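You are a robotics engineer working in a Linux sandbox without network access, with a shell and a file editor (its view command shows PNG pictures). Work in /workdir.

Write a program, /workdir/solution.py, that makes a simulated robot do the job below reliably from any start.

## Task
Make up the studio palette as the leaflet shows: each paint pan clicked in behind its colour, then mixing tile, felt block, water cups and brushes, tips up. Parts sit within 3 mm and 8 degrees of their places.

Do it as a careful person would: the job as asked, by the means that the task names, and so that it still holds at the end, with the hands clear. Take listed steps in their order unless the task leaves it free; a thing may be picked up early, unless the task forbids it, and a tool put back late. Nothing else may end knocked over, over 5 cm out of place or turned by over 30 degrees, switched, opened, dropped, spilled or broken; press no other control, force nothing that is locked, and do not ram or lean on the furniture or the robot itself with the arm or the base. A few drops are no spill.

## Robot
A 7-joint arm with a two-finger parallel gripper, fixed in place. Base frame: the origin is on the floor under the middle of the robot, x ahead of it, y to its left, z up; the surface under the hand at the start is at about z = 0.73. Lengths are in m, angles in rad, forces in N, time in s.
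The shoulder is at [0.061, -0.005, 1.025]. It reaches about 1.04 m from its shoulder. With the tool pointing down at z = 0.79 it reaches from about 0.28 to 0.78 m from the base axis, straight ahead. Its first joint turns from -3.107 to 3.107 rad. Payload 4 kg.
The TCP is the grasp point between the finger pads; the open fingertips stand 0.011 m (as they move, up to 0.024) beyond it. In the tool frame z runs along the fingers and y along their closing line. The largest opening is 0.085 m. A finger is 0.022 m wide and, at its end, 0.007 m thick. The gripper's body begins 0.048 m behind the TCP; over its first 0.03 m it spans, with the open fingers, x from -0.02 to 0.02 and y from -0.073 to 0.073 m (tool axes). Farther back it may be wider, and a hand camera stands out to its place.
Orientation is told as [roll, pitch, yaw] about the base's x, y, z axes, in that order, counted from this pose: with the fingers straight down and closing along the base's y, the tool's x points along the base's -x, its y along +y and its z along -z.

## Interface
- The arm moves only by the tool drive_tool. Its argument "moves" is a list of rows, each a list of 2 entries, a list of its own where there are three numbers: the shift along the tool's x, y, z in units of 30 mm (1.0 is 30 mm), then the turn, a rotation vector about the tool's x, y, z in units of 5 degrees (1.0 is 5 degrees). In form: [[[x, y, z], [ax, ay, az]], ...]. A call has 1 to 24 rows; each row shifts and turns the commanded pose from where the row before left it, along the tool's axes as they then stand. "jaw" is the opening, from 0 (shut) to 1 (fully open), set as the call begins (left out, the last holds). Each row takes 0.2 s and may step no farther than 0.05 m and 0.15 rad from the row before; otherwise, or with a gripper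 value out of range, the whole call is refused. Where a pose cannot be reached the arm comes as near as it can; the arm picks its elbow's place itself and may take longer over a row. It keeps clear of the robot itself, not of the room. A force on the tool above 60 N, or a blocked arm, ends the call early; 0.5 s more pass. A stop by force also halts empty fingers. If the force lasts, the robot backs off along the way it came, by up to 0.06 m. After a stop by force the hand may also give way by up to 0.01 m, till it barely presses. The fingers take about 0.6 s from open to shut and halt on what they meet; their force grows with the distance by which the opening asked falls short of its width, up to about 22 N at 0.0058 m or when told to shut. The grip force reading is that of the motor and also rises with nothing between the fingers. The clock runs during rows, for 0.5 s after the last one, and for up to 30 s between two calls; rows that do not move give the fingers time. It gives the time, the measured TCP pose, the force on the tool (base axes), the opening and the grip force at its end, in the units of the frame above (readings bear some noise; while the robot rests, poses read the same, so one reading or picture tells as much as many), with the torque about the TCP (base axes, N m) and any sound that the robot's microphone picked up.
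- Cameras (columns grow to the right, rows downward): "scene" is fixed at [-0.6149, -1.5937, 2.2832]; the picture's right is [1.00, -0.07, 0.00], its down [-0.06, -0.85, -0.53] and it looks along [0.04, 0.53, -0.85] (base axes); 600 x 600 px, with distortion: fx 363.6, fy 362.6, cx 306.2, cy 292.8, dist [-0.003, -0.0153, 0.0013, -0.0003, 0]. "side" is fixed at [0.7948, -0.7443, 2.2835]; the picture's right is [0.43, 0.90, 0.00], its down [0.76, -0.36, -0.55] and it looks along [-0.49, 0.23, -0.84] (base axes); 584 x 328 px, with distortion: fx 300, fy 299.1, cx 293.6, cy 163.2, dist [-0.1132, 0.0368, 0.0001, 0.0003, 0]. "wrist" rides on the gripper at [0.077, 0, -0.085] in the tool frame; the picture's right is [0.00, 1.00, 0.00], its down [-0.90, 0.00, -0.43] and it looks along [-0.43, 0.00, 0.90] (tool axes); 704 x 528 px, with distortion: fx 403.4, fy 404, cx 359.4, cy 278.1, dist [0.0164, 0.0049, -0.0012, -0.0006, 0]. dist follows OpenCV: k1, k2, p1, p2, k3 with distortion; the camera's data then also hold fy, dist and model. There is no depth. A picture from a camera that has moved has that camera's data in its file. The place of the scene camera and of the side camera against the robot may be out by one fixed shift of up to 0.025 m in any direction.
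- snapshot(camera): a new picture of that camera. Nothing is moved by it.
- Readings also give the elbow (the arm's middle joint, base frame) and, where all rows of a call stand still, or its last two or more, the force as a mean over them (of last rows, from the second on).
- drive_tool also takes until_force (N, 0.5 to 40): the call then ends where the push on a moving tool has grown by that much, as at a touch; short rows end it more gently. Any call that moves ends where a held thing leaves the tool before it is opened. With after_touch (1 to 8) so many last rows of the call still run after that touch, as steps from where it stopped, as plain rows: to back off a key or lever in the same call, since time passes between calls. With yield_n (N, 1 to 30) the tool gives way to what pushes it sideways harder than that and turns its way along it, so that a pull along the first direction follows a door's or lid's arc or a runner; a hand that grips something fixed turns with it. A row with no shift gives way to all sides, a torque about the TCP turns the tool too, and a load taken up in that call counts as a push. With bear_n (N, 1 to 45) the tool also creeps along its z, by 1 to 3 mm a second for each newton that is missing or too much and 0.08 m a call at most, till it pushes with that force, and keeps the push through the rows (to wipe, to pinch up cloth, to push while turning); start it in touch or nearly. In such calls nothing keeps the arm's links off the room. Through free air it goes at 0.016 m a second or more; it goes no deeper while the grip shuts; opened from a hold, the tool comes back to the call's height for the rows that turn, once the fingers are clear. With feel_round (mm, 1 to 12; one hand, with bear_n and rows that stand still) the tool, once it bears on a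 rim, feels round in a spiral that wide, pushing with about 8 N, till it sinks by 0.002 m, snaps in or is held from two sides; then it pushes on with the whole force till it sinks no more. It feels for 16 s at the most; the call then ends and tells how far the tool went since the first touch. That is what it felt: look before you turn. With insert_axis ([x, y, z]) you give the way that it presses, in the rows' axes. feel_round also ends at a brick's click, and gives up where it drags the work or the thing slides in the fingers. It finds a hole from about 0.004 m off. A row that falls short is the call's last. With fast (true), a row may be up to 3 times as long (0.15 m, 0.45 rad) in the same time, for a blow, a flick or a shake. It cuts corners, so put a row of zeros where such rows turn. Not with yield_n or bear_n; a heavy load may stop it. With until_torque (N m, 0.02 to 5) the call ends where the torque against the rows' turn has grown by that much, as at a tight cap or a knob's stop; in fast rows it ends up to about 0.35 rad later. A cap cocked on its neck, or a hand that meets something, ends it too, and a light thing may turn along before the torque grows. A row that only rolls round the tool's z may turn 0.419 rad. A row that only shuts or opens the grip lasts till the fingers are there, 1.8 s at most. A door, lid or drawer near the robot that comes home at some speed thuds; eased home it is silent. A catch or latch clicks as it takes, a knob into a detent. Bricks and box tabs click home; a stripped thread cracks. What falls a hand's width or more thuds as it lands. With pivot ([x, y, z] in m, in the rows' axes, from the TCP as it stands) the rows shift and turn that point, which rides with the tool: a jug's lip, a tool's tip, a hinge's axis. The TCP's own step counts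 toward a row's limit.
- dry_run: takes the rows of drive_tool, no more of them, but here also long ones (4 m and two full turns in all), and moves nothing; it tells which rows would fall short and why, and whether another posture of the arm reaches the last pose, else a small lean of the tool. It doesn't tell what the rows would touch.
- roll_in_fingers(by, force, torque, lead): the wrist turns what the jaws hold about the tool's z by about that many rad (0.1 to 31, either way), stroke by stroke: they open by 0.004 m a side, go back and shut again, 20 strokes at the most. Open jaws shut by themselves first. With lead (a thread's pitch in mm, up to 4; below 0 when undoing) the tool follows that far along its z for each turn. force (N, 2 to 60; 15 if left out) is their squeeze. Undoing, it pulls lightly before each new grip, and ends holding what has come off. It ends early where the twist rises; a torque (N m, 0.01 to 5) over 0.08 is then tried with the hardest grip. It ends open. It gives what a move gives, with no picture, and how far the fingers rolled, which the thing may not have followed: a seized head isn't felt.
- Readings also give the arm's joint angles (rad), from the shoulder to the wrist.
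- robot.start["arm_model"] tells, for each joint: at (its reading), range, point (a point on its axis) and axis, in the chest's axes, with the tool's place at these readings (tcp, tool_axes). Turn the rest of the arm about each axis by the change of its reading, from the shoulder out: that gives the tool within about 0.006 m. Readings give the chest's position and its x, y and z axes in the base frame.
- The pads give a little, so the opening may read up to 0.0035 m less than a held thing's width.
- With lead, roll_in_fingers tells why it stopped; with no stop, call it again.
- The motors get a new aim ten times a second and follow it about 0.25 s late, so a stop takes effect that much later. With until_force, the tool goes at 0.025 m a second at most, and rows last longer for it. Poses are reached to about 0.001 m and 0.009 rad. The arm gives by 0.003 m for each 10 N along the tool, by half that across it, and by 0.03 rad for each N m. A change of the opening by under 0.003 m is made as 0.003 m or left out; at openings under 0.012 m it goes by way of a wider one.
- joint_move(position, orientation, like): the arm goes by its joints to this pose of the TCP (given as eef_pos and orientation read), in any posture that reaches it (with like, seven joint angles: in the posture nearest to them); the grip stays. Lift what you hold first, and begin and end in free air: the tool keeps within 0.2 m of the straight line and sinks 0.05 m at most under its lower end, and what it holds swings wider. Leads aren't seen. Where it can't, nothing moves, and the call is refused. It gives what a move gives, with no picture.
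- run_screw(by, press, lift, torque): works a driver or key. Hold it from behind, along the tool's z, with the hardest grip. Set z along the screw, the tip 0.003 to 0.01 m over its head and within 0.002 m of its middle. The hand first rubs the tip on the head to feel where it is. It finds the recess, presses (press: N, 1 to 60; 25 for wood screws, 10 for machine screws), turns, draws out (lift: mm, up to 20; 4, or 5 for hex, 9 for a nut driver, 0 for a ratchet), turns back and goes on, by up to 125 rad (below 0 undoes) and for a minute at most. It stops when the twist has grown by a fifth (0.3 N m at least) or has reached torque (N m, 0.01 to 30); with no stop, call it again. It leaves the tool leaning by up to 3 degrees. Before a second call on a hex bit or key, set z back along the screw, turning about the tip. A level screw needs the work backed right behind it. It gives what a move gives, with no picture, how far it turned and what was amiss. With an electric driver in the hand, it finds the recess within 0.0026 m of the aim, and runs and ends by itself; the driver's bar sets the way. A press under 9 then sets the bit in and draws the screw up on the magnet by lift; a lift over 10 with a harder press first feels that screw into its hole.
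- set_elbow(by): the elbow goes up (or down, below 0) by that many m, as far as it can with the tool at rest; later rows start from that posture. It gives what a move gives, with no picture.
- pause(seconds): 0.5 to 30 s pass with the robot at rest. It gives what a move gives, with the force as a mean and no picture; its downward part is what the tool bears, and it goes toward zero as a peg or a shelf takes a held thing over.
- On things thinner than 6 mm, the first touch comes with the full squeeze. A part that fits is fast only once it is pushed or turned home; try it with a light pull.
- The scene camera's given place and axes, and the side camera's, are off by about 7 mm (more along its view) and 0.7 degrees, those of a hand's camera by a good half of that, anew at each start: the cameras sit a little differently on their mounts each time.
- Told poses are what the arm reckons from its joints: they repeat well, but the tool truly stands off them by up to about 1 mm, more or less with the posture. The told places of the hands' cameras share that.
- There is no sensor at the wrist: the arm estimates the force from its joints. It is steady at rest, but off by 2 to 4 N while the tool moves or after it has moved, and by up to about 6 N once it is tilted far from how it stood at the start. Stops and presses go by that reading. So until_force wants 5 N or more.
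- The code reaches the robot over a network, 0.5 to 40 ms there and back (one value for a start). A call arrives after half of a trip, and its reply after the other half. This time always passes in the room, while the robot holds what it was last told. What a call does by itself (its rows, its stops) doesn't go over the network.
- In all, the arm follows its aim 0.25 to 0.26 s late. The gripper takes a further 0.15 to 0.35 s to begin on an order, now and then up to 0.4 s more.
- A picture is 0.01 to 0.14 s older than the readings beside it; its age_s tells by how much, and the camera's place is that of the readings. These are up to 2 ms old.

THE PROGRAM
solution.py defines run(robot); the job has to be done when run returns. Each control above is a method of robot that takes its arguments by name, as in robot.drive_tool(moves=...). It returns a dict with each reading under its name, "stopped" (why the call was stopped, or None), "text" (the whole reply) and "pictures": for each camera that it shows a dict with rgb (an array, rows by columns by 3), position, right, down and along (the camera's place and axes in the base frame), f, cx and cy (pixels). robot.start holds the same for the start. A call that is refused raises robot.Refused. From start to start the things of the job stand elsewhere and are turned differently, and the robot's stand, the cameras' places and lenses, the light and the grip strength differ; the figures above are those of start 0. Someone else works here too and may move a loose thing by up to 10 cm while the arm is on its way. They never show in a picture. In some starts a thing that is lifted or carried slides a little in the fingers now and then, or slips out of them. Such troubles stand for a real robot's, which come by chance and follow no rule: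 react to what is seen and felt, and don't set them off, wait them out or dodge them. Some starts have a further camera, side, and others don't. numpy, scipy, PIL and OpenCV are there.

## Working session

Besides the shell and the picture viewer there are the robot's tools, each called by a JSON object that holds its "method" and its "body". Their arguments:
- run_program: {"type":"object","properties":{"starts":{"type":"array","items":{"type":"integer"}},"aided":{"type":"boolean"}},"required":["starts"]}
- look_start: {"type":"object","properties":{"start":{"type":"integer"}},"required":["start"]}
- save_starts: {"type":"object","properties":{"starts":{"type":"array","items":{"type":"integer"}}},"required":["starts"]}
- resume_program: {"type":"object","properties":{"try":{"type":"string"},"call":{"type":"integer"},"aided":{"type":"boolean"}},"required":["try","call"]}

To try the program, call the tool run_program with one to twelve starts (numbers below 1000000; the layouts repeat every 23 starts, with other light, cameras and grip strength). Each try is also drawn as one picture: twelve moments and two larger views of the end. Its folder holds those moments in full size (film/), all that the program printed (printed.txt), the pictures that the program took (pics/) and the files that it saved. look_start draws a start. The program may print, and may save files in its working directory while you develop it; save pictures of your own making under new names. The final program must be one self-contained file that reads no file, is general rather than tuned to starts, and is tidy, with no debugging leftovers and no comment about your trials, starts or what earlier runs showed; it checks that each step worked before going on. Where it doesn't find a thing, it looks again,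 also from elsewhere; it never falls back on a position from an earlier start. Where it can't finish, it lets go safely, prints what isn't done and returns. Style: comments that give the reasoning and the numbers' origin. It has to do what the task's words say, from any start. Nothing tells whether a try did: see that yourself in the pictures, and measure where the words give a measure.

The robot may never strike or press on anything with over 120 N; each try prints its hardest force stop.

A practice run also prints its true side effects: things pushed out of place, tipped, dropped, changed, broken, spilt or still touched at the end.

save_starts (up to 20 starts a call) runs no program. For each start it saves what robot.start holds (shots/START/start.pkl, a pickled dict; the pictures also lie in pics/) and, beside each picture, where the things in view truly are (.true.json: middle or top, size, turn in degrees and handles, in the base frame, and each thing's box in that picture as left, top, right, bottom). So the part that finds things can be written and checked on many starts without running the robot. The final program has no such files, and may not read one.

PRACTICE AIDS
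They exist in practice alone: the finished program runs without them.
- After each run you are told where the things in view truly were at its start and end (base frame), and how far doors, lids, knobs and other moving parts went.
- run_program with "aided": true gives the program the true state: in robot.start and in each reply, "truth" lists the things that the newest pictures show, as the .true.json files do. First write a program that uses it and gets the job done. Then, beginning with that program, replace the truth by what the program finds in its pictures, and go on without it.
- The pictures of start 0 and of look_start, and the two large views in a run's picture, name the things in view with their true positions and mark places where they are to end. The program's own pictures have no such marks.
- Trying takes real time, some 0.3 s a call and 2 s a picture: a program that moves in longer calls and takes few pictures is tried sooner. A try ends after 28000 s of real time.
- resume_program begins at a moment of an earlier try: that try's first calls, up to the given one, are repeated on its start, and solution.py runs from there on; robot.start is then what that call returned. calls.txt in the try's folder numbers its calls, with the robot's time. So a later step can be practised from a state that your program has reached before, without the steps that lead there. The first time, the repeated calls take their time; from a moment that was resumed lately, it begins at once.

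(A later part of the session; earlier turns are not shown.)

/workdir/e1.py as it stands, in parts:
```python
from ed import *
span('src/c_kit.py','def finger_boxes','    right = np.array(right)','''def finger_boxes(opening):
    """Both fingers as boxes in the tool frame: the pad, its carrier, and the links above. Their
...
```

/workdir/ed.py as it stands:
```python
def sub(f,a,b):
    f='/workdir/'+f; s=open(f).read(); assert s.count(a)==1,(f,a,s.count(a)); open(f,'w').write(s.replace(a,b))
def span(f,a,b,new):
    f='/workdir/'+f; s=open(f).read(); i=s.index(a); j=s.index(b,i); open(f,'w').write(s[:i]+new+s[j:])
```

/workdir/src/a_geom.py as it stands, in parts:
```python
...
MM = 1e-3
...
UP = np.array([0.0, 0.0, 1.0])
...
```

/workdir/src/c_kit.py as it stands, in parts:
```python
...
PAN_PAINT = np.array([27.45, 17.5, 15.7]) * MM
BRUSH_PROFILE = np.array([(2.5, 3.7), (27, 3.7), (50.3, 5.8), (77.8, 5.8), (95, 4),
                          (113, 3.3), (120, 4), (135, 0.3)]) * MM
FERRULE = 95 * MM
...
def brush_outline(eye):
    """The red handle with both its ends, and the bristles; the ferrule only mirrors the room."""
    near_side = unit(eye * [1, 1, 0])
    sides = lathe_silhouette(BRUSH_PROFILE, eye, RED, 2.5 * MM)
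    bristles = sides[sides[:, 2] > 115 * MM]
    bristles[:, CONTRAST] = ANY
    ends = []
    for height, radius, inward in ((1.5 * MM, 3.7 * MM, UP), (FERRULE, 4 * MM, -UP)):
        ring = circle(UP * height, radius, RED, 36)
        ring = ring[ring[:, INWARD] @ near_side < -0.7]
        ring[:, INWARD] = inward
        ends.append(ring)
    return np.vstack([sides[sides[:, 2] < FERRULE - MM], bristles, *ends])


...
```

```bash
cd /workdir && cat src/g_bench.py
```

```text
# ---------------------------------------------------------------------------
# The bench: where things are, how to look at them, and how to get about without touching them

DESK = 0.73                             # as told; the palette is touched for the exact height
FLOORS = np.array([0, 4, 8]) * MM       # the desk, the pans' tray and the board of the other parts
HEADROOM = 26 * MM                      # over the palette's top; clears its holder and the brush rack
HIGH, LOW = 0.22, 0.18                  # heights of the TCP for looking; both pass over an unseen brush
SIDES = np.array([0, 80, 160]) * DEG    # turns of the hand for looking at one spot from all round
# Spots to look at, as (distance, bearing): together they cover the desk as far as the arm reaches.
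LOOKOUTS = [distance * toward(bearing * DEG)[:2] for distance, bearing in (
    (0.57, 2), (0.67, 30), (0.64, -24), (0.46, -25), (0.46, 25), (0.7, 5), (0.6, 55), (0.6, -52))]


@dataclass(eq=False)
class Part:
    kind: Kind
    name: str
    seat: np.ndarray            # its foot when it is home, in the palette's frame
    tone: np.ndarray = None     # a pan's colour, as its swatch has it
    frame: np.ndarray = None    # where it was last seen
    blocked: tuple = (0, 0, 0)  # the fingers' closing line when they last met something beside it
    lost: bool = True
    placed: bool = False
    clicked: bool = False

    def is_near(self, frame, distance):
        return self.frame is not None and norm(self.frame[:2, 3] - frame[:2, 3]) < distance


def kit_parts():
    """All parts in the leaflet's order. Each pocket lies right behind its swatch."""
    def part(kind, name, hole, yaw=0.0):
        return Part(kind, name, level_pose(hole - UP * kind.depth, yaw))

    def numbered(kind, holes, yaw=0.0):
        return [part(kind, f"{kind.name} {number}", hole, yaw) for number, hole in enumerate(holes, 1)]

    return (numbered(PAN, POCKETS, np.pi / 2) + [part(TILE, TILE.name, TILE_RECESS), part(FELT, FELT.name, FELT_RECESS)]
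            + numbered(CUP, CUP_RECESSES) + numbered(BRUSH, BRUSH_HOLES))


class Bench:
    def __init__(self, robot):
        self.robot = robot
        self.arm = Arm(robot)
        self.mount = np.eye(4)
        self.depth_error = 24 * MM  # by how much the camera may sit off along its view
        self.desk = DESK
        self.palette = None
        self.rack = None
        self.parts = kit_parts()
        self.load = None        # the part in the hand
        self.grasp = None       # how it was taken
        self.held = None        # its pose in the tool's frame

    # -- what is where

    def frame_of(self, part):
        if part is self.load:
            return self.arm.tool @ self.held
        return self.palette @ part.seat if part.placed else part.frame

    def body_of(self, part):
        return put(self.frame_of(part), part.kind.corners())

    def others(self, part=None):
        """The parts that stand at known places, apart from this one and the one in the hand."""
        return [other for other in self.parts if not other.lost and other not in (part, self.load)]

    def obstacles(self, part=None):
        """Points on all that the hand has to keep clear of."""
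        clouds = [np.zeros((1, 3))]
        if self.palette is not None:
            clouds += [put(self.palette, HOLDER_POINTS), put(self.palette, PALETTE_POINTS)]
        if self.rack is not None:
            clouds.append(put(self.rack, RACK_POINTS))
        for other in self.parts:
            if other.frame is not None and other not in (part, self.load):
                clouds.append(put(self.frame_of(other), other.kind.points()))
        return np.vstack(clouds)

    def on_palette(self, place):
        return np.all(np.abs(put(inv(self.palette), place)[:2]) < PALETTE_SIZE[:2] / 2)

    # -- getting about

    def is_clear(self, tool, opening, points):
        """Whether the hand and its load keep 8 mm from the points."""
        riders = [(tool, hand_boxes(opening))]
        if self.load:
            riders.append((tool @ self.held, self.load.kind.box()))
        return all(clearance(frame, boxes, points) > 8 * MM for frame, boxes in riders)

    def route(self, goal, opening):
        """The lowest clear way up, across and down to a pose; it may swing in toward the robot."""
        start, points = self.arm.aim, self.obstacles()
        corners = np.vstack([box_corners(*box) for box in hand_boxes(opening)])
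        if self.load:
            corners = np.vstack([corners, put(self.held, self.load.kind.corners())])
        halfway = halfway_between(start, goal)
        inward = -unit(halfway[:3, 3] * [1, 1, 0])
        lowest = min((corners @ tool[2, :3]).min() for tool in (start, halfway, goal))
        first = max(self.desk + PALETTE_SIZE[2] + HEADROOM - lowest, start[2, 3], goal[2, 3])
        for height, swing in itertools.product(first + np.arange(12) * 15 * MM, (0, 0.05, 0.1)):
            way = [at_height(tool, height) for tool in (start, shifted(halfway, swing * inward), goal)]
            poses = [between(a, b, share) for a, b in zip(way, way[1:]) for share in np.linspace(0, 1, 12)]
            if all(self.is_clear(tool, opening, points) for tool in poses):
                break
        return way + [goal]

    def travel(self, goal, opening=None):
        """Rises first and sinks last, with a halt at both corners, which the arm would else cut."""
        arm = self.arm
        up, halfway, over, goal = self.route(goal, max(arm.opening, opening or 0))
        pace = 30 * MM if self.load else 45 * MM
        for goals, share, jaw in (([up], 0.5, None), ([halfway, over], 1, opening), ([goal], 0.5, None)):
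            if arm.is_at(goals[-1], jaw):
                continue
            arrived = arm.move(*goals, pace=share * pace, rest=1, opening=jaw)
            self.check_load()
            if not arrived:
                raise Trouble(f"the arm stopped on its way ({arm.stopped})")

    def check_load(self):
        """The pads give by up to 3.5 mm, so fingers that have shut further are empty."""
        arm, part = self.arm, self.load
        if part and (arm.opening < self.grasp.width - 4.5 * MM or "left the tool" in (arm.stopped or "")):
            part.frame, part.lost, self.load = self.frame_of(part), True, None
            raise Trouble(f"{part.name} is no longer between the fingers")

    # -- looking

    def look(self):
        picture = self.robot.snapshot(camera="wrist")["pictures"]["wrist"]
        return View(picture, self.mount, self.arm.tool, self.arm.opening)

    def look_at(self, place, height, turn=0.0):
        """A picture with the place about 15 degrees ahead of the camera, well clear of the fingers."""
        heading = bearing_of(place) - 15 * DEG - turn
        ahead = 0.077 - np.tan(15 * DEG) * (height + 0.085)
        spot = place[:2] + ahead * toward(heading)[:2]
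        spot *= np.clip(norm(spot), 0.36, 0.7) / norm(spot)
        tool = hand_pose((*spot, self.desk + height), heading)
        while not self.is_clear(tool, 70 * MM, self.obstacles()):
            tool = shifted(tool, UP * 20 * MM)
        self.travel(tool, None if self.load else 70 * MM)
        return self.look()

    def view_of(self, view, part, frame):
        """The view less the other parts that lie nearer to the camera than the part at this pose."""
        def distance(kind, at):
            return norm(view.eye_in(at) - kind.middle())

        return view.behind(self.body_of(other) for other in self.others(part)
                           if distance(other.kind, self.frame_of(other)) < distance(part.kind, frame))

    # -- the palette

    def fit_palette(self, view, guess, doubt):
        bodies = (put(guess @ part.seat, part.kind.corners()) if part.placed else self.body_of(part)
                  for part in self.parts if not part.lost)
        return fit_outline(palette_outline, guess, doubt, view.behind(bodies))

    def spot_palette(self, view):
        """The swatches repeat every 35 mm, so the search also answers one swatch to the side; the
        fit of the whole outline tells which answer is right. A search bears 6 mm of wrong height."""
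        pattern, yaws = np.vstack([STRIP_EDGES, SWATCH_EDGES]), np.arange(-180, 180, 2) * DEG
        tops = self.desk + PALETTE_SIZE[2] + np.arange(-self.depth_error, self.depth_error + MM, 12 * MM)
        fits = [self.fit_palette(view, guess, doubts(5, 5, 0.6, 3))
                for top in tops for guess, _ in search_plane(view, pattern, top, yaws, 2 * MM, 6)]
        return max(fits, key=lambda fit: fit.agreement * min(fit.in_view, 0.5), default=Fit(None, 0, 0))

    def find_palette(self):
        """Searches the desk. A palette seen from aside only counts after a look at its middle."""
        places = LOOKOUTS if self.palette is None else [self.palette[:2, 3]] + LOOKOUTS
        for place in places:
            for _ in range(3):
                fit = self.spot_palette(self.look_at(place, LOW))
                if fit.agreement < 0.45:
                    break
                if fit.agreement > 0.75 and fit.in_view > 0.55 and norm(fit.frame[:2, 3] - place) < 0.08:
                    self.set_palette(fit.frame)
                    return
                place = fit.frame[:2, 3]
        raise Trouble("the palette is nowhere to be seen")

    def set_palette(self, frame):
        self.palette = level_pose((*frame[:2, 3], self.desk + PALETTE_SIZE[2]), yaw_of(frame))

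    def track_palette(self, view):
        """The palette's pose as this very picture has it, or None if it has been moved away. A
        middling fit has to beat those one swatch to either side."""
        fit = self.fit_palette(view, self.palette, doubts(2, 1, 0.3, 0.7))
        if fit.agreement < 0.85:
            beside = [self.palette @ pose(side * (POCKETS[1] - POCKETS[0])) for side in (-1, 1)]
            rivals = [self.fit_palette(view, guess, doubts(2, 1, 0.3, 0.7)).agreement for guess in beside]
            if fit.agreement < max(0.65, *rivals):
                return None
        self.set_palette(fit.frame)
        return fit.frame

    def calibrate(self):
        """Finds how the camera truly sits on the hand. The palette must stay put while the hand
        turns about over it; that leaves the height open, which one light touch settles."""
        for _ in range(4):
            self.find_palette()
            sightings = []
            for turn in SIDES[::-1]:
                view = self.look_at(self.palette[:2, 3], LOW, turn)
                sightings.append((view, self.spot_palette(view), 0.6 * MM))
            if not self.solve_mount(sightings, self.desk + PALETTE_SIZE[2], 4 * MM):
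                continue
            top, view = self.touch_palette()
            sightings.append((view, self.fit_palette(view, self.palette, doubts(3, 5, 0.6, 1)), 0.25 * MM))
            if self.solve_mount(sightings, top, 0.1 * MM):
                return
        raise Trouble("the views of the palette do not agree with each other")

    def touch_palette(self):
        """Feels the bare wood between pockets and cups; gives its height and a close picture."""
        arm, opening = self.arm, 14 * MM
        tips = put(self.palette, np.array([77, -23, 0]) * MM)
        heading = min(wrap(yaw_of(self.palette) + np.pi / 2), bearing_of(tips) - 5 * DEG)
        touching = hand_pose(tips + UP * finger_reach(opening), heading)
        self.travel(shifted(touching, UP * 30 * MM), opening)
        view = self.look()
        if arm.move(shifted(touching, -UP * 20 * MM), pace=2.2 * MM, until_force=6):
            raise Trouble("the fingers did not meet the palette")
        return arm.tool[2, 3] - finger_reach(arm.opening) + arm.force / ARM_STIFFNESS, view

    def solve_mount(self, sightings, top, top_doubt):
        """Fits the camera's offset and the palette's pose to (view, fit, doubt) sightings. Keeps
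        them and gives True if the sightings agree."""
        if any(fit.agreement < 0.6 for _, fit, _ in sightings):
            return False

        def misses(values):
            mount, palette = pose(values[:3], values[3:6]), level_pose(values[6:9], values[9])
            seen = [step_between(palette, view.told @ mount @ inv(view.camera) @ fit.frame)
                    / np.repeat([doubt, 2.5e-3], 3) for view, fit, doubt in sightings]
            # The mount is told to be off by about 4 mm, more along the view, and 0.4 degrees.
            return np.concatenate(seen + [values[:6] / [5e-3, 5e-3, 10e-3, 8e-3, 8e-3, 8e-3],
                                          [(values[8] - top) / top_doubt]])

        first = np.r_[np.zeros(6), self.palette[:3, 3], yaw_of(self.palette)]
        solved = least_squares(misses, first, x_scale=1e-3)
        if np.abs(solved.fun).max() > 6:
            return False
        self.mount, self.desk = pose(solved.x[:3], solved.x[3:6]), solved.x[8] - PALETTE_SIZE[2]
        self.palette, self.depth_error = level_pose(solved.x[6:9], solved.x[9]), 0.0
        return True

    def palette_views(self, spot):
        """Pictures of a spot of the palette from all round, each with the palette's pose in it."""
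        for turn in itertools.chain(SIDES, SIDES):
            view = self.look_at(put(self.palette, spot), HIGH, turn)
            palette = self.track_palette(view)
            if palette is None:
                self.find_palette()
            else:
                yield view, palette

    def read_swatches(self):
        pans = self.parts[:len(SWATCHES)]
        for view, palette in self.palette_views(np.mean(STRIPS, axis=0)):
            for pan, swatch in zip(pans, SWATCHES):
                colour = view.colour(palette @ pose(swatch), (18 * MM, 6 * MM))
                if pan.tone is None and colour is not None:
                    pan.tone = tone(as_paint(colour))
            if all(pan.tone is not None for pan in pans):
                return
        raise Trouble("the swatches cannot be made out")

    # -- the loose parts

    def floors_at(self, place, kind):
        """The heights at which a part may stand there. A brush stands only in its rack or holder."""
        if self.on_palette(place):
            return self.palette[2, 3] - np.array([0] if kind is BRUSH else [0, RECESS_DEPTH])
        return self.desk + (FLOORS[-1:] if kind is BRUSH else FLOORS)

    def outline_at(self, kind, frame):
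        """What is sure to show of a part at this pose."""
        may_be_sunk = tilt_of(frame) < FALLEN and (kind is BRUSH or self.on_palette(frame[:3, 3]))
        return kind.sunk_outline() if may_be_sunk else kind.outline

    def guesses(self, view, kind):
        """Rough poses, with their search scores, of upright parts on the desk and on the palette."""
        level = self.desk + FLOORS[-1 if kind is BRUSH else 1]
        found = [(guess, score) for guess, score in upright_guesses(view, kind, level)
                 if not self.on_palette(guess[:3, 3])]
        if view.shows(put(self.palette, PALETTE_POINTS)).any():
            found += [(guess, score) for guess, score in upright_guesses(view, kind, self.palette[2, 3])
                      if self.on_palette(guess[:3, 3])]
        return found

    def sightings(self, view, kind, taken):
        """Sure fits of upright parts of a kind, away from the (kind, pose) pairs already taken."""
        rated = []
        for guess, score in self.guesses(view, kind):
            if score + 1 > kind.sure:
                floors = [guess[2, 3]] if kind is PAN else self.floors_at(guess[:3, 3], kind)
                fit = best_of(fit_standing(view, kind, self.outline_at(kind, guess), guess, floor)
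                              for floor in floors)
                if fit.in_view > 0.75 and score + fit.agreement > kind.sure:
                    rated.append((score + fit.agreement, fit.frame))
        found = []
        for _, frame in sorted(rated, key=lambda entry: -entry[0]):
            middle = put(frame, [kind.middle()])
            if all(clearance(at, other.box(), middle) > kind.size[1] / 4 for other, at in taken):
                taken.append((kind, frame))
                found.append(frame)
        return found

    def survey(self, looks):
        """Takes the (place, height, turn) looks until no part is missing, and gives their pictures.
        The pans stand together and so do the rest, so the first look that shows only some of a
        group is followed by two more at that spot, from other sides."""
        lost = [part for part in self.parts if part.lost]
        taken = [(part.kind, self.frame_of(part)) for part in self.others()]
        found = {kind: [] for kind in (TILE, CUP, FELT, BRUSH, PAN)}

        def missing(kind):
            return sum(part.kind is kind for part in lost) > len(found[kind])

        looks, views = list(looks), []
        while looks and any(map(missing, found)):
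            views.append(self.look_at(*looks.pop(0)))
            for group in ([TILE, CUP, FELT, BRUSH], [PAN]):
                first = not any(found[kind] for kind in group)
                for kind in filter(missing, group):
                    found[kind] += [(frame, paint_tone(views[-1], frame) if kind is PAN else None)
                                    for frame in self.sightings(views[-1], kind, taken)]
                frames = [frame for kind in group for frame, _ in found[kind]]
                if first and frames and any(map(missing, group)):
                    looks[:0] = [(np.mean(frames, axis=0)[:2, 3], HIGH, turn) for turn in SIDES[:2]]
        for kind, seen in found.items():
            self.identify([part for part in lost if part.kind is kind], seen)
        self.find_rack()
        return views

    @staticmethod
    def identify(parts, seen):
        """Shares out (pose, tone) sightings; pans go by the least total difference in colour."""
        costs = np.zeros((len(parts), len(seen)))
        for (row, part), (column, (_, colour)) in itertools.product(enumerate(parts), enumerate(seen)):
            costs[row, column] = 0 if colour is None else np.sum((part.tone - colour) ** 2)
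        for row, column in zip(*linear_sum_assignment(costs)):
            parts[row].frame, parts[row].lost = seen[column][0], False

    def find_rack(self):
        """The rack is known by the two brushes that stand in it."""
        feet = [part.frame[:3, 3] for part in self.others() if part.kind is BRUSH and not part.placed]
        if len(feet) == 2 and abs(norm(feet[0] - feet[1]) - RACK_PITCH) < 10 * MM:
            self.rack = level_pose(np.mean(feet, axis=0), bearing_of(feet[0] - feet[1]))

    def find_fallen(self, part, views):
        """Looks for a part in any attitude. One pose has to fit all these pictures of one spot."""
        kind, fits = part.kind, [Fit(None, 0, 0)]
        views = [view.behind(map(self.body_of, self.others())) for view in views]
        for view in views:
            guesses = [guess for guess, _ in self.guesses(view, kind)[:4]]
            for floor in (self.desk + FLOORS[1], self.palette[2, 3]):
                guesses += lying_guesses(view, kind, floor)
            fits += [fit_outline(self.outline_at(kind, guess), guess, doubts(6, 6, 8, 8), *views, reach=10)
                     for guess in guesses]
        fit = max(fits, key=lambda fit: fit.agreement * min(fit.in_view, 0.5))
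        if fit.agreement > 0.7 and fit.in_view > 0.35:
            part.frame, part.lost = fit.frame, False
            # A plain block fits as well upside down, which so short a fall is unlikely to leave it.
            if kind in (TILE, FELT) and fit.frame[2, 2] < 0:
                part.frame = fit.frame @ pose(UP * kind.size[2], (np.pi, 0, 0))

    def find(self, part):
        """Looks for a lost part, and for others on the way: from all round where it was last seen,
        then all over the desk."""
        if part.frame is not None:
            if self.on_palette(part.frame[:3, 3]):
                self.find_palette()
            frames = [other.frame for other in self.parts if other.lost and other.is_near(part.frame, 0.22)]
            views = self.survey((np.mean(frames, axis=0)[:2, 3], LOW if turn else HIGH, turn) for turn in SIDES)
            if part.lost:
                self.find_fallen(part, views)
        if part.lost:
            self.survey((place, HIGH, turn) for turn in SIDES[:2] for place in LOOKOUTS[1:] + LOOKOUTS[:1])
        if part.lost:
            raise Trouble(f"{part.name} is nowhere to be seen")
```

```bash
cd /workdir && cat src/h_job.py; cat digest.py; cat part.sh; cat dev.py; cat exp_brush.py
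```

```text
# ---------------------------------------------------------------------------
# The job

TRIES = 6   # for each part; righting one that lies upside down takes three of them


@dataclass
class Grip:
    """One way to have the fingers round a part: by which turn of it, and how far open."""
    turn: np.ndarray
    opening: float
    cost: float


class Job(Bench):
    # -- planning

    def best_grips(self, part, frame, grasp, blocked=(0, 0, 0)):
        """The ways to hold a part that stands at a pose, the best first: with room all the way
        down, short of the arm's full stretch, and with the camera on the robot's side."""
        kind, points, grips = part.kind, self.obstacles(part), []
        points = points[norm(points[:, :2] - frame[:2, 3], axis=1) < 0.25]
        turns = kind.turns() if tilt_of(frame) < FALLEN else [np.eye(4)]
        for turn, gap in itertools.product(turns, (12 * MM, 4 * MM)):
            tool, opening = frame @ turn @ grasp.tool, grasp.width + gap
            twist = heading_of(tool) - bearing_of(tool[:3, 3])
            stretch = self.arm.stretch(hover_pose(tool, kind, frame, 0))
            if not -205 * DEG < twist < 20 * DEG or stretch > 0.99:
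                continue
            room = min((clearance(shifted(tool, UP * rise), hand_boxes(opening), points)
                        for rise in np.arange(0, 0.1, 0.02) if len(points)), default=1)
            if room > 0.3 * MM:
                cost = (8 * max(0, 1 - room / (10 * MM)) ** 2 + (gap < 10 * MM) + 60 * max(0, stretch - 0.94)
                        + abs(twist + 25 * DEG) / (90 * DEG) + 12 * (tool[:3, 1] @ blocked) ** 2)
                grips.append(Grip(turn, opening, cost))
        return sorted(grips, key=lambda grip: grip.cost)

    def can_visit(self, *tools):
        """Whether the arm can come down on these poses, one after the other."""
        way = []
        for before, tool in zip((self.arm.aim,) + tools, tools):
            over = shifted(tool, UP * 0.05)
            way += [shifted(halfway_between(before, tool), UP * 0.05), over, tool, over]
        return self.arm.can_follow(way)

    def plan(self, part, grasps):
        """The best grasp, with its grip for taking the part, by which it can also be put in."""
        plans, seat = [], self.palette @ part.seat
        for grasp in grasps:
            for take, leave in itertools.product(self.best_grips(part, part.frame, grasp, part.blocked)[:4],
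                                                 self.best_grips(part, seat, grasp)[:4]):
                plans.append((grasp.cost + take.cost + leave.cost, grasp, take, leave))
        for _, grasp, take, leave in sorted(plans, key=lambda plan: plan[0])[:20]:
            if self.can_visit(part.frame @ take.turn @ grasp.tool, seat @ leave.turn @ grasp.tool):
                return grasp, take
        return None

    def grip_at_seat(self, part, grasps):
        seat = self.palette @ part.seat
        for grasp in grasps:
            for grip in self.best_grips(part, seat, grasp)[:8]:
                if self.can_visit(seat @ grip.turn @ grasp.tool):
                    return seat @ grip.turn @ grasp.tool, grip
        raise Trouble(f"the hand has no way to the place of {part.name}")

    # -- taking

    def lose(self, part, why):
        """Where one part is astray its neighbours may be too, so they are all sought anew."""
        for other in self.parts:
            other.lost |= not other.placed and other.is_near(part.frame, 0.22)
        return Trouble(f"{part.name} {why}")

    def locate(self, view, part, guess):
        """The part's exact pose. If it stands level, its size in the picture tells on which floor."""
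        kind, view, fit = part.kind, self.view_of(view, part, guess), Fit(guess, 0, 0)
        outline = self.outline_at(kind, guess)
        if tilt_of(guess) < 2 * DEG:
            rough = fit_outline(outline, guess, doubts(4, 2, 0.3, 5), view, reach=10).frame
            fits = [fit_standing(view, kind, outline, rough, floor)
                    for floor in self.floors_at(guess[:3, 3], kind)]
            free = fit_outline(outline, best_of(fits).frame, doubts(5, 5, 0.2, 3), view, reach=3).frame
            fit = min(fits, key=lambda fit: abs(fit.frame[2, 3] - free[2, 3]))
        if fit.agreement < 0.8:
            tilted = fit_tilted(view, kind, outline, guess)
            fit = tilted if tilted.agreement > fit.agreement + 0.12 else fit
        if fit.agreement < 0.65 or fit.in_view < 0.35:
            raise self.lose(part, "is not where it was seen")
        colour = paint_tone(view, fit.frame) if kind is PAN and tilt_of(fit.frame) < FALLEN else None
        if colour is not None:
            nearest = min(norm(pan.tone - colour) for pan in self.parts if pan.kind is PAN)
            if norm(part.tone - colour) > 1.6 * nearest:
                raise self.lose(part, "is not the pan that stands there")
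        return fit.frame

    def take(self, part, grasp, grip):
        """Looks at the part from just above, since it may have been moved, and grips it."""
        arm, kind, frame = self.arm, part.kind, part.frame @ grip.turn
        self.travel(hover_pose(frame @ grasp.tool, kind, frame), grip.opening)
        part.frame = self.locate(self.look(), part, frame)
        tool = part.frame @ grasp.tool
        if not arm.move(hover_pose(tool, kind, part.frame, 24 * MM), tool, pace=5 * MM, until_force=8):
            # A touch in the last millimetres is the floor beside a part that is tilted or sunk.
            if arm.tool[2, 3] - tool[2, 3] > 4 * MM:
                part.blocked = tool[:3, 1]
                raise self.lose(part, "was not reached: the fingers met something on their way down")
            arm.ease_off()
        arm.set_opening(0)
        if abs(arm.opening - grasp.width) > 3.5 * MM:
            arm.set_opening(grip.opening)
            raise self.lose(part, "is not between the fingers")
        # The closing fingers have centred it between them.
        self.load, self.grasp, self.held = part, grasp, inv(arm.tool) @ part.frame
        self.held[1, 3] = 0
        part.clicked = arm.clicked = False

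    def see_load(self, view):
        """Refits the part in the hand. The pads leave it free to slide and to pitch only. It counts
        as having done so if it now hangs lower, or if that fits much better."""
        pads = level_pose(UP * self.grasp.tips[2, 3], heading_of(self.grasp.tips))
        outline, guess = riding(self.load.kind.outline, inv(pads)), self.frame_of(self.load) @ pads
        firm = fit_outline(outline, guess, doubts(1.2, 0.4, 0.6, 0.6), view)
        doubt = np.array([5 * MM, 1 * MM, 3 * MM, 0.01, 0.1, 0.01])
        drops = np.arange(0, self.load.kind.size[2] - self.grasp.tips[2, 3], 4 * MM)
        pitches, drops = ((0, -12, 12), drops[:6]) if firm.agreement < 0.85 else ((0,), drops[:3])
        slid = best_of(fit_outline(outline, guess @ pose(-UP * drop, (0, pitch * DEG, 0)), doubt, view)
                       for pitch, drop in itertools.product(pitches, drops))
        margin = 0 if slid.frame[2, 3] < guess[2, 3] - 1.5 * MM else 0.1
        fit = slid if slid.agreement > firm.agreement + margin else firm
        if fit.agreement < 0.6:
            raise Trouble(f"{self.load.name} cannot be made out between the fingers")
        self.held = inv(view.tool) @ fit.frame @ inv(pads)

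    # -- putting down

    def let_go(self, opening):
        """Takes the strain off first, or the part would spring away as the fingers open."""
        self.arm.ease_off()
        self.check_load()
        part, part.frame, self.load = self.load, self.frame_of(self.load), None
        self.arm.set_opening(opening)

    def set_down(self, tool):
        """Lowers the load by touch at this pose of the tool. It has to be looked for afterwards."""
        part = self.load
        self.travel(shifted(tool, UP * (RACK_HEIGHT + 6 * MM)))
        self.arm.move(shifted(tool, -UP * 10 * MM), pace=2 * MM, until_force=6)
        self.check_load()
        self.let_go(self.grasp.width + 10 * MM)
        part.lost = True

    def put_back(self):
        if self.load:
            self.set_down(self.load.frame @ inv(self.held))

    def clearing(self, part):
        """A spot on the bare desk between the robot and the kit, with 8 cm of room if there is one."""
        points = self.obstacles(part)[:, :2]
        spots = [0.4 * toward(bearing * DEG) + UP * self.desk for bearing in (0, -10, 10, -20, 20)]
        return max(spots, key=lambda spot: min(norm(points - spot[:2], axis=1).min(), 0.08))

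    def turn_over(self, part):
        """Carries a fallen part to the clearing. There the hand swings by 62 degrees, which stands
        it on an edge from where it drops onto the next face; one that is upside down needs that
        twice. A brush is only laid out with its tip to the right, to be taken aslant."""
        kind, frame, spot = part.kind, part.frame, self.clearing(part)
        top = frame[:3, 2] if abs(frame[2, 2]) < 0.8 else frame[:3, 1]
        for lean, side in itertools.product((0, 10, -10, 20, -20), (1, -1)):
            swing = 0 if kind is BRUSH else 62 * side
            # The camera lets the hand lean less toward its side than away from it.
            if not -55 < lean + swing < 45:
                continue
            grasp = lying_grasp(kind, frame, bearing_of(side * top), lean * DEG)
            # The last joint cannot head the hand to the left, so that case goes in two steps.
            twist = 0 if kind is BRUSH and side < 0 else -np.pi / 2
            there = hand_pose(spot, bearing_of(spot) + twist, (lean + swing) * DEG) @ inv(grasp.tips)
            there = shifted(there, UP * (spot[2] - put(there, kind.corners())[:, 2].min()))
            for grip in self.best_grips(part, frame, grasp, part.blocked)[:1]:
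                if self.can_visit(frame @ grasp.tool, there @ grasp.tool):
                    self.take(part, grasp, grip)
                    self.set_down(there @ grasp.tool)
                    return
        raise Trouble(f"the hand has no way to {part.name} where it fell")

    # -- putting in

    def look_over_seat(self, part, grasps):
        """Hovers over the part's place, which moves if the palette does. Gives the picture, the
        place as that picture has it, and the grip."""
        for _ in range(3):
            tool, grip = self.grip_at_seat(part, grasps)
            seat = self.palette @ part.seat @ grip.turn
            if self.load:
                self.travel(shifted(seat @ inv(self.held), UP * (part.kind.depth + HEADROOM)))
            else:
                self.travel(hover_pose(tool, part.kind, seat), grip.opening)
            view = self.look()
            palette = self.track_palette(view)
            if palette is not None:
                seat = palette @ part.seat @ grip.turn
                return view, level_pose(seat[:3, 3], yaw_of(seat)), grip
            self.find_palette()
        raise Trouble(f"the palette cannot be made out at the place of {part.name}")

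    def fit_seated(self, view, part, seat):
        """The part's fit near its place, and whether it is home. It is if no corner of its foot is
        up on the rim, and if neither a shift nor a lean puts it near the 3 mm that the task allows."""
        kind, view = part.kind, self.view_of(view, part, seat)

        def is_home(fit):
            there = inv(seat) @ fit.frame
            foot = put(there, kind.corners()[::2])[:, 2] / kind.depth
            return (fit.agreement > 0.65 and fit.in_view > (0.25 if kind is BRUSH else 0.5)
                    and -0.3 < foot.mean() and foot.max() < 0.7 and abs(yaw_of(there)) < 8 * DEG
                    and norm(there[:2, 3]) < 3 * MM and tilt_of(there) * kind.middle()[2] < 1.8 * MM)

        fit = fit_outline(kind.sunk_outline(), seat, doubts(1, 1.2, 1, 2), view)
        if fit.agreement < 0.8 or not is_home(fit):
            tilted = fit_tilted(view, kind, kind.sunk_outline(), seat)
            fit = tilted if tilted.agreement > fit.agreement + 0.08 else fit
        return fit, is_home(fit)

    def check_seat(self, part, grasps):
        """Whether the part is home, by a look from close above. Notes where it is if that shows."""
        view, seat, _ = self.look_over_seat(part, grasps)
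        fit, home = self.fit_seated(view, part, seat)
        part.lost = not home and (fit.agreement < 0.75 or fit.frame[2, 3] < seat[2, 3] - 2.6 * MM)
        if not part.lost:
            part.frame = fit.frame
        return home

    def lower_into(self, seat):
        """Lowers the load into a recess and tells whether it went in. A pocket leaves less than
        0.5 mm on each side, which is about the arm's scatter, so the load may have to feel its way."""
        arm, part, depth = self.arm, self.load, self.load.kind.depth
        home = seat @ inv(self.held)

        def over_rim():
            self.check_load()
            return self.frame_of(part)[2, 3] - seat[2, 3] - depth

        if arm.move(*(shifted(home, UP * (depth + gap)) for gap in (8 * MM, 3 * MM)), pace=5 * MM, until_force=8):
            arm.move(shifted(home, -UP * 5 * MM), pace=1.3 * MM, until_force=6)
        # Rounded edges let it sink by up to 2 mm while it still rests on the rim.
        if -3.2 * MM < over_rim() < 4 * MM:
            arm.feel_round()
        if over_rim() < -3.2 * MM:
            return True
        # It may have slid in the fingers, so the picture has the last word.
        view = self.look()
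        palette = self.track_palette(view)
        return palette is not None and self.fit_seated(view, part, palette @ part.seat)[1]

    def insert(self, part):
        """Carries the load to its place and puts it in. Part and palette are measured in the same
        picture, so the camera's errors cancel."""
        for _ in range(4):
            view, seat, grip = self.look_over_seat(part, [self.grasp])
            self.see_load(view)
            if self.lower_into(seat):
                self.let_go(grip.opening)
                return
        raise Trouble(f"{part.name} does not go into its place")

    def click_in(self, part):
        """Presses a pan home with the shut fingers, which unlike a grip cannot pull it out again.
        Push fits want up to 24 N, and the arm gives 0.55 mm for each."""
        arm = self.arm
        for _ in range(2):
            tool, _ = self.grip_at_seat(part, [Grasp(hand_pose(UP * PAN.size[2]), 0.0)])
            self.travel(shifted(tool, UP * 6 * MM), 0.0)
            arm.move(shifted(tool, -UP * 20 * MM), pace=1.5 * MM, until_force=27)
            if arm.clicked:
                return
        raise Trouble(f"{part.name} did not click")

    def bring_home(self, part):
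        """Does the next step for a part that is not home, and tells whether it is now."""
        kind, fallen = part.kind, tilt_of(part.frame) > FALLEN
        if not fallen:
            plan = self.plan(part, upright_grasps(kind))
        elif kind is BRUSH:
            plan = self.plan(part, [lying_grasp(kind, part.frame, bearing_of(part.frame[:3, 2]), -52 * DEG)])
        else:
            plan = None
        if plan is None and fallen:
            self.turn_over(part)
            return False
        if plan is None:
            raise Trouble(f"the hand has no way to {part.name}")
        self.take(part, *plan)
        self.insert(part)
        return self.check_seat(part, [self.grasp])

    def put_in(self, part):
        """A lost part that was last seen over its place may well have dropped into it."""
        self.put_back()
        home = (part.lost and part.is_near(self.palette @ part.seat, 25 * MM)
                and self.check_seat(part, list(upright_grasps(part.kind))))
        if not home:
            if part.lost:
                self.find(part)
            if not self.bring_home(part):
                raise Trouble(f"{part.name} is not in its place yet")
        if part.kind is PAN and not part.clicked:
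            self.click_in(part)
            part.clicked = True
        part.placed = True

    def put_all_in(self, parts):
        """A part that went astray is seen to at once. One that cannot be got at waits for the
        others, which may be in the way."""
        queue = [(part, 1) for part in parts]
        while queue:
            part, tries = queue.pop(0)
            try:
                self.put_in(part)
            except Trouble as trouble:
                print(f"Try {tries} of {TRIES}: {trouble}")
                if tries < TRIES:
                    queue.insert(0 if part.lost or self.load else len(queue), (part, tries + 1))

    def inspect(self):
        """Looks the palette over. A part that no picture shows at home has to be seen to again."""
        doubtful = [part for part in self.parts if part.placed]
        for view, palette in itertools.islice(self.palette_views(np.zeros(3)), len(SIDES)):
            doubtful = [part for part in doubtful if not self.fit_seated(view, part, palette @ part.seat)[1]]
            if not doubtful:
                break
        for part in doubtful:
            part.frame, part.placed, part.lost = self.frame_of(part), False, True

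    def work(self):
        self.arm.take_posture()
        self.calibrate()
        self.read_swatches()
        for last_round in (False, True):
            for kind in (PAN, TILE, FELT, CUP, BRUSH):
                self.put_all_in([part for part in self.parts if part.kind is kind and not part.placed])
            if not last_round:
                self.put_back()
                self.inspect()

    def withdraw(self):
        """Puts down what is still held and raises the open hand clear of everything."""
        self.put_back()
        self.travel(at_height(self.arm.aim, self.desk + HIGH + 0.03), 70 * MM)


def run(robot):
    job = Job(robot)
    for step in (job.work, job.withdraw):
        try:
            step()
        except (Trouble, robot.Refused) as trouble:
            print(f"Stopped: {trouble}")
    undone = [part.name for part in job.parts if not part.placed]
    print("Not done: " + ", ".join(undone) if undone else "The palette is made up.")
import sys,re,glob,ast,numpy as np
def L(s): return ast.literal_eval(s)
def lists(l): return [L(x) for x in re.findall(r'\[[-\d., e]*\]',l)]
for d in sorted(glob.glob(f'runs/{sys.argv[1]}*' if 'start' in sys.argv[1] else f'runs/{sys.argv[1]}_start*'),key=lambda d:int(d.split('start')[1])):
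    try: T=open(d+'/trace.txt').read().split('\n')
    except FileNotFoundError: continue
    part='setup'; notes=[]; ag={'track':[],'locate':[],'load':[],'home':[]}; feels=[]; snaps=0; pics=0; t_first=None; t=n=0; worst=[0,0,0]
    for l in T:
        if l.startswith('====='):
            part=l[6:].split(' real')[0].replace('paint ','')
        m=re.match(r'  #(\d+) t([\d.]+)',l)
        if m: n,t=int(m[1]),float(m[2])
        if 'PICTURE' in l: pics+=1
        if 'feel_round' in l: feels.append(part.replace('pan ',''))
        snaps+='snap' in l
        if l.startswith('track True'): ag['track'].append(lists(l)[0][0])
        if l.startswith('seated True'):
            if part!='inspect': ag['home'].append((float(re.search(r'ag ([\d.]+)',l)[1]),part))
            worst=np.maximum(worst,np.abs(lists(l)[0]+[float(re.search(r'turn ([\d.]+)',l)[1])]))
        if l.startswith('locate'):
            _,mv,a=lists(l)[:3]; ag['locate'].append((max(a[1:]),part))
            if np.hypot(*mv[:2])>3.5 or len(a)>6: notes.append(f'{part} #{n} locate moved {mv} {a}')
        if l.startswith('see_load'):
            a,b=lists(l)[:2]; ag['load'].append((max(b),part))
            if np.linalg.norm(a[:3])>1.6 or max(map(abs,a[3:]))>30: notes.append(f'{part} #{n} load {a} {b[0]} {max(b)}')
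        if re.match('TROUBLE|mount False|HOOKFAIL|seated False|track False|fallen|turn_over',l) or 'heard' in l and 'snap' not in l or ' dry ' in l: notes.append(f'{part} #{n} '+l.strip()[:200])
        elif m and re.search(r'stopped|reach',l) and not re.search('touch|it sank',l): notes.append(f'{part} '+l.strip()[:260])
    print(d[5:],f'end {t} pics {pics} snaps {snaps} feels {feels} min',{k:min(v) for k,v in ag.items() if v},'worst home',worst,T[-2])
    for x in notes[:int(sys.argv[2]) if len(sys.argv)>2 else 12]: print('    ',x)
# usage: part.sh run 'name' [cols]
awk -v p="===== $2 " 'index($0,"=====")==1{f=(index($0,p)==1)} f' runs/$1/trace.txt | sed -E 's/ j \[[^]]*\]//; s/until_force/uf/; s/drive //' | cut -c1-${3:-190}
import glob, json, pickle, numpy as np, cv2
def load_src():
    return ''.join(open(f).read() for f in sorted(glob.glob('/workdir/src/*.py')))
exec(compile(load_src(),'core','exec'))
from mont import mont
R0=np.diag([-1.,1,-1])
def tool_from(r):
    T=np.eye(4); T[:3,:3]=Rotation.from_euler('xyz',r['orientation']).as_matrix()@R0; T[:3,3]=r['eef_pos']; return T
def start_view(s,mount=np.eye(4)):
    d=pickle.load(open(f'/workdir/shots/{s}/start.pkl','rb'))
    return View(d['pictures']['wrist'],mount,tool_from(d),d['grip_width'])
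def truth(s):
    T={}
    for c in ['scene','wrist','side']:
        try:
            for t in json.load(open(f'/workdir/shots/{s}/pics/000_{c}.true.json'))['things']: T[(t['name'],tuple(t['centre']))]=t
        except FileNotFoundError: pass
    return list(T.values())
def canvas(v,k=2): return cv2.resize(v.rgb[:,:,::-1].astype(np.uint8),None,fx=k,fy=k,interpolation=cv2.INTER_CUBIC)
def draw(im,v,frame,outline,k=2,col=(0,255,0)):
    e=v.find_edges(frame,outline,2)
    if not len(e.found): return
    px=v.project(put(frame,e.places)); good=e.found&(np.abs(e.misses(frame))<1)
    for u,g in zip(px,good):
        cv2.circle(im,tuple(int(a) for a in np.clip((u+0.5)*k*8-4,-1e5,1e5)),8,col if g else (0,0,255),-1,cv2.LINE_AA,3)
def run_views(run, final_mount=False):
    """{call number: (View, record)} of a dev run."""
    out={}; R=pickle.load(open(f'/workdir/runs/{run}/views.pkl','rb'))
    pics=sorted(f for f in glob.glob(f'/workdir/runs/{run}/pics/*_wrist.png') if not f.endswith('000_wrist.png'))
    for rec,f in zip(R,pics):
        p=json.load(open(f[:-3]+'json')); p['rgb']=cv2.imread(f)[:,:,::-1]
        out[rec['n']]=(View(p,R[-1]['mount'] if final_mount else rec['mount'],rec['tool'],rec['opening']),rec)
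    return out
def bgr(v): return np.ascontiguousarray(v.rgb[:,:,::-1].astype(np.uint8))
class Offline(Job):
    def __init__(s,rec):
        s.desk=rec['desk']; s.palette=rec['palette']; s.mount=rec['mount']; s.parts=kit_parts(); s.held=rec['held']
        for p,(f,l,pl,c) in zip(s.parts,rec['parts']): p.frame,p.lost,p.placed,p.tone=f,l,pl,c
        s.load=next((p for p in s.parts if p.name==rec['load']),None)
        s.depth_error=0.0; s.rack=rec.get("rack"); s.grasp=Grasp(*rec['grasp']) if rec.get('grasp') else (next(upright_grasps(s.load.kind)) if s.load else None)
        s.arm=Arm.__new__(Arm); s.arm.tool=s.arm.aim=rec['tool']; s.arm.opening=rec['opening']
def tilt_true(s,part):
    F=s.palette@part.seat
    T=[t for t in s.robot.truth if 'brush' in t['name'] and norm(np.array(t['centre'][:2])-F[:2,3])<0.015]
    return T[0].get('tilt') if T else None
def let_go(s,opening):
    arm=s.arm; V=J['V']; part=s.load
    s.look(); t0=tilt_true(s,part)
    if V!=2: arm.ease_off()
    s.check_load()
    part.frame,s.load=s.frame_of(part),None
    if V==1: arm.set_opening(13.6*MM)
    arm.set_opening(opening)
    s.look(); J['t']=(t0,tilt_true(s,part))
def work(s):
    arm=s.arm; arm.take_posture(); s.calibrate()
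    s.parts=s.parts[-2:]; s.survey((p,HIGH,0) for p in LOOKOUTS[2:4])
    Job.let_go=let_go; out={}
    for i in range(20):
        part=s.parts[0 if i==0 else 1]; J['V']=i%3; part.placed=False; tr('=====',part.name,'real')
        try:
            if part.lost: s.find(part)
            ok=s.bring_home(part); part.placed=ok
            out.setdefault(i%3,[]).append('%s/%s/%s'%(*J['t'],tilt_true(s,part)))
        except Trouble as e: print(e); s.put_back()
    for k in out: print('V',k,*out[k])
Job.work=work
```

View /workdir/start0/pics/000_wrist.png

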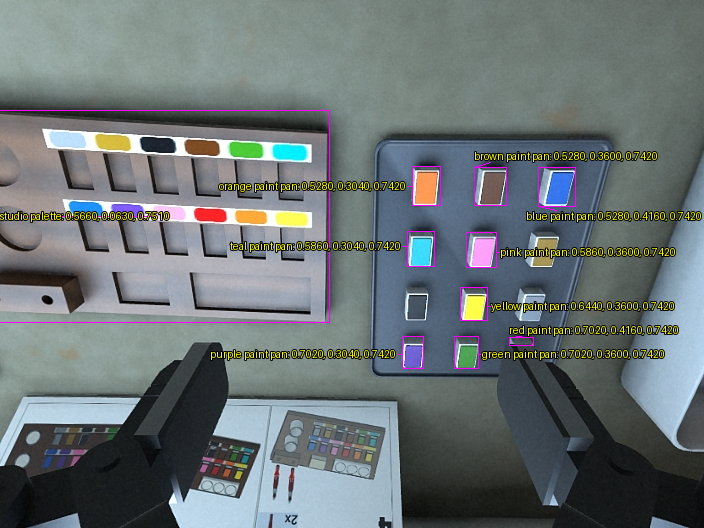

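```bash
cd /workdir && ls runs | tail -30; ls runs/014_start20 2>/dev/null | head; ls runs/015_start20 | head -20; du -sh runs; df -h . | tail -1
```

```text
013_start13
013_start14
013_start15
013_start16
013_start5
013_start6
013_start7
013_start8
013_start9
014_start15
014_start6
015_start11
015_start13
015_start14
015_start16
015_start17
015_start18
015_start19
015_start20
015_start21
015_start22
015_start5
015_start9
016_start22
017_start16
017_start17
017_start18
017_start21
017_start22
017_start5
calls.txt
film
film.png
pics
printed.txt
solution.py
trace.txt
views.pkl
1.8G	runs
/dev/vda        252G  3.7G   78G   5% /
```

```bash
cd /workdir && cp -r src old/src_018 && python - <<'E'
from ed import *
sub('src/c_kit.py','''np.array([(2.5, 3.7), (27, 3.7), (50.3, 5.8), (77.8, 5.8), (95, 4),
                          (113, 3.3), (120, 4), (135, 0.3)]) * MM''','''np.array([(2.5, 3.85), (27, 3.85), (50.3, 5.9), (77.8, 5.9), (95, 4.1),
                          (113, 3.3), (120, 4), (135, 0.3)]) * MM''')
sub('src/c_kit.py','((1.5 * MM, 3.7 * MM, UP), (FERRULE, 4 * MM, -UP))','((1.9 * MM, 3.85 * MM, UP), (FERRULE, 4.1 * MM, -UP))')
E
bash part.sh 017_start22 'brush 2' 200 | head -70; cat runs/017_start*/printed.txt | cut -c1-250
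```

```text
===== brush 2 real
plan ('lean', 32.0, 'w', 12.0, 'turn', -40.0, 24.0, 0.1)
  #40 t102.4 7 {'jaw': 0.28} [702.6, -246.0, 939.3] [0.2, -32.1, -39.4] F [-0.8, 1.5, -0.4] w 23.9 0.1 
  #41 t103.3 2 {} [703.1, -245.1, 927.6] [0.2, -32.2, -39.4] F [-1.0, 0.6, -0.1] w 23.9 0.1 
  #42 PICTURE
locate ([702.7, -244.6, 738.3], -39.9, 0.1) moved [-0.8, 0.0, 0.2, -1.4, 1.6, -5.0] [1.0, 0.99, 1.0] TRUE mop brush [0.704, -0.244, 0.805] -81.0 0 [0.738, 0.873]
  #43 t108.3 22 {'uf': 8} [702.9, -244.5, 824.6] [-0.1, -31.8, -39.7] F [-0.4, 0.5, 1.1] w 23.9 0.0 
  #44 t109.5 1 {'jaw': 0.0} [703.0, -244.5, 824.6] [-0.1, -31.8, -39.7] F [-0.2, 0.7, 1.2] w 11.6 42.2 
  #46 t111.7 8 {} [702.0, -244.4, 915.2] [-0.1, -31.9, -39.8] F [-1.2, 0.5, -1.1] w 11.6 42.1 
  #47 t114.6 12 {} [613.3, -19.9, 914.4] [0.1, -32.0, -34.6] F [-0.3, -0.6, -0.2] w 11.6 41.9 
  #48 t115.9 4 {} [613.7, -20.1, 884.6] [0.1, -32.0, -34.5] F [-0.4, 0.7, 1.2] w 11.6 41.7 
  #49 PICTURE
track True [0.98] ([542.3, 63.6, 750.0], -84.6, 0.2)
see_load [-0.4, 0.1, 0.2, 6.9, -4.7, 0.2] [0.93, 0.92, 0.85, 0.79] TRUE mop brush [0.614, -0.02, 0.865] -75.0 1 [0.798, 0.933]
  #50 t117.8 6 {'uf': 8} [614.0, -19.6, 861.2] [-0.5, -31.7, -34.2] F [0.3, -0.1, 0.9] w 11.6 41.5 
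  #51 t123.1 24 {'uf': 6} [613.9, -19.4, 836.8] [-0.5, -31.6, -34.2] F [0.3, 0.3, 0.6] w 11.6 41.9 stopped in row 24: touch
contact foot rel seat [-0.76, -0.52, 0.59]
contact foot rel seat [-0.76, -0.52, 0.59]
  #52 PICTURE
  #53 t123.9 1 {} [614.1, -19.7, 836.8] [-0.5, -31.7, -34.2] F [0.6, 0.0, 0.4] w 11.6 41.6 
  #54 t125.1 1 {'jaw': 0.16} [614.1, -19.6, 836.7] [-0.5, -31.7, -34.2] F [0.7, -0.1, 0.0] w 13.2 0.1 
  #55 t126.0 1 {'jaw': 0.28} [614.1, -19.6, 836.7] [-0.5, -31.7, -34.2] F [0.5, -0.2, -0.3] w 24.4 0.1 
  #56 PICTURE
  #58 t127.8 6 {} [613.5, -20.2, 940.1] [-0.5, -31.7, -34.2] F [-0.4, 0.2, -1.2] w 24.4 0.0 
  #59 t128.9 3 {'jaw': 0.28} [613.4, -20.4, 940.2] [-0.1, -32.0, -24.8] F [-0.1, 0.6, -0.7] w 24.4 0.1 
  #60 PICTURE
track True [0.98] ([542.3, 63.4, 749.8], -84.6, 0.2)
seated True brush 2 ag 0.98 iv 1.00 off [0.8, 1.4] turn 0.2 TRUE mop brush [0.614, -0.02, 0.817] -76.0 0 [0.75, 0.885]
===== brush 2 real
plan ('lean', 32.0, 'w', 12.0, 'turn', 0.0, 24.0, 0.1)
  #62 PICTURE
locate ([613.2, -20.2, 750.3], -23.2, 0.1) moved [0.7, 0.0, -0.7, -0.1, -0.3, 23.0] [0.99, 0.97, 0.99] TRUE mop brush [0.614, -0.02, 0.817] -76.0 0 [0.75, 0.885]
  #63 t134.3 22 {'uf': 8} [612.6, -19.9, 836.7] [-0.2, -32.0, -23.2] F [0.1, -0.6, 0.6] w 24.4 0.2 
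  #64 t135.4 1 {'jaw': 0.0} [612.6, -20.0, 836.7] [-0.2, -32.0, -23.3] F [0.1, -0.4, 0.6] w 11.6 41.8 
  #66 t137.0 5 {} [612.6, -19.9, 885.8] [-0.2, -32.0, -23.3] F [-0.1, -0.3, -1.2] w 11.6 41.9 
  #67 t138.1 3 {} [612.1, -20.0, 884.9] [-0.4, -32.2, -34.6] F [0.5, 0.3, -1.0] w 11.6 41.7 
  #68 PICTURE
track True [0.96] ([542.9, 63.4, 750.1], -84.7, 0.2)
see_load [0.4, 0.5, 0.5, 8.1, -3.1, 0.1] [0.9, 0.93, 0.78, 0.78] TRUE mop brush [0.613, -0.02, 0.866] -87.0 0 [0.798, 0.933]
  #69 t139.9 6 {'uf': 8} [613.0, -19.5, 861.0] [-0.4, -32.2, -34.5] F [-0.1, 1.3, 0.2] w 11.6 42.0 
  #70 t145.0 24 {'uf': 6} [612.8, -19.7, 836.6] [-0.3, -32.2, -34.5] F [-0.8, 1.3, 1.6] w 11.6 42.6 stopped in row 23: touch
contact foot rel seat [0.04, -0.02, 0.63]
contact foot rel seat [0.04, -0.02, 0.63]
  #71 PICTURE
contact foot rel seat [0.04, -0.02, 0.63]
  #72 t146.1 1 {'jaw': 0.28} [612.9, -19.7, 836.6] [-0.7, -31.7, -34.3] F [-0.3, 1.1, 0.1] w 24.4 0.1 
  #73 PICTURE
  #75 t148.0 6 {} [612.9, -20.1, 939.1] [-0.7, -31.7, -34.4] F [-0.9, -0.1, -1.6] w 24.4 0.1 
  #76 PICTURE
track True [0.99] ([542.1, 63.5, 749.8], -84.6, 0.2)
seated True brush 2 ag 0.98 iv 1.00 off [1.1, 1.1] turn 0.2 TRUE mop brush [0.613, -0.02, 0.817] -87.0 0 [0.75, 0.885]
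===== brush 2 real
plan ('lean', 32.0, 'w', 12.0, 'turn', 0.0, 24.0, 0.1)
  #78 PICTURE
locate ([612.6, -20.4, 750.3], -35.2, 0.1) moved [0.6, 0.1, -0.5, -0.2, -0.8, -10.6] [0.99, 0.99, 0.99] TRUE mop brush [0.613, -0.02, 0.817] -87.0 0 [0.75, 0.885]
  #79 t153.4 22 {'uf': 8} [612.1, -20.3, 836.7] [0.1, -31.9, -35.2] F [-0.9, -0.9, 0.6] w 24.4 0.1 
  #80 t154.7 1 {'jaw': 0.0} [612.2, -20.4, 836.7] [0.1, -31.9, -35.3] F [-0.6, -0.5, 0.6] w 11.6 41.4 
  #82 t156.3 5 {} [611.9, -20.4, 885.5] [0.1, -31.9, -35.3] F [-0.1, 0.6, -1.6] w 11.6 42.0 
  #83 PICTURE
track True [0.97] ([542.3, 63.5, 750.1], -84.6, 0.2)
see_load [-0.7, 0.5, 0.5, 13.8, 0.3, 0.2] [0.92, 0.93, 0.82, 0.8] TRUE mop brush [0.612, -0.02, 0.866] -86.0 1 [0.799, 0.934]
  #84 t158.0 5 {'uf': 8} [613.7, -19.6, 861.3] [-0.6, -32.2, -34.4] F [0.6, 1.6, 0.1] w 11.6 42.0 
  #85 t163.1 24 {'uf': 6} [613.3, -19.7, 836.5] [-0.7, -32.2, -34.3] F [-0.1, 0.7, 1.7] w 11.6 41.4 stopped in row 23: touch
contact foot rel seat [-0.18, -0.26, 0.51]
contact foot rel seat [-0.18, -0.26, 0.51]
  #86 PICTURE
  #87 t163.8 1 {} [613.5, -19.8, 836.5] [-0.6, -32.2, -34.4] F [0.1, 0.3, 2.0] w 11.6 41.5 
  #88 t164.9 1 {'jaw': 0.28} [613.5, -19.8, 836.5] [-0.6, -32.2, -34.4] F [0.0, 0.2, 1.2] w 23.9 0.1 
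  #89 PICTURE
  #91 t166.8 6 {} [612.9, -20.0, 940.1] [-0.6, -32.2, -34.4] F [-0.3, 1.1, -1.5] w 23.9 0.1 
V 0 0/0/0 3/3/3 1/0/0 1/1/0 2/0/0 1/1/0 3/3/3
V 1 1/0/0 5/5/5 2/2/2 1/0/0 2/1/0 1/0/0 3/3/3
V 2 1/0/0 3/0/0 4/4/4 2/1/0 3/0/0 1/0/0
Not done: brush 2
V 0 0/0/0 1/0/0 0/3/3 1/4/4 4/4/4 3/5/5 1/0/0
V 1 1/0/0 1/0/0 2/0/0 3/4/4 4/4/4 2/0/0 1/0/0
V 2 1/0/0 1/0/0 0/0/0 3/4/4 3/4/4 1/1/0
The palette is made up.
V 0 1/0/0 1/1/0 3/3/3 2/0/0 0/0/0 2/1/0 1/1/0
V 1 1/3/3 1/0/0 2/0/0 1/0/0 1/0/0 0/0/0 0/0/0
V 2 1/2/0 1/3/3 2/0/0 0/0/0 1/0/0 1/1/0
The palette is made up.
V 0 1/1/0 6/0/0 1/1/0 2/0/0 4/5/5 3/3/3 4/4/4
V 1 2/0/0 1/0/0 3/0/0 2/0/0 7/3/3 6/5/5 5/5/5
V 2 4/5/5 2/1/0 1/2/2 0/3/3 4/4/4 4/4/4
Not done: brush 2
V 0 0/3/3 0/0/0 0/0/0 0/0/0 0/0/0 0/0/0 0/0/0
V 1 0/0/0 0/0/0 1/0/0 0/0/0 0/0/0 0/0/0 0/0/0
V 2 0/0/0 0/0/0 0/0/0 0/0/0 0/0/0 0/0/0
Not done: brush 1
V 0 1/0/0 3/3/3 3/3/3 4/0/0 4/6/6 3/5/5 1/0/0
V 1 1/0/0 5/5/5 4/4/4 2/0/0 3/4/4 2/0/0 1/0/0
V 2 1/1/0 5/5/5 4/5/5 1/4/4 3/4/4 2/0/0
The palette is made up.
```

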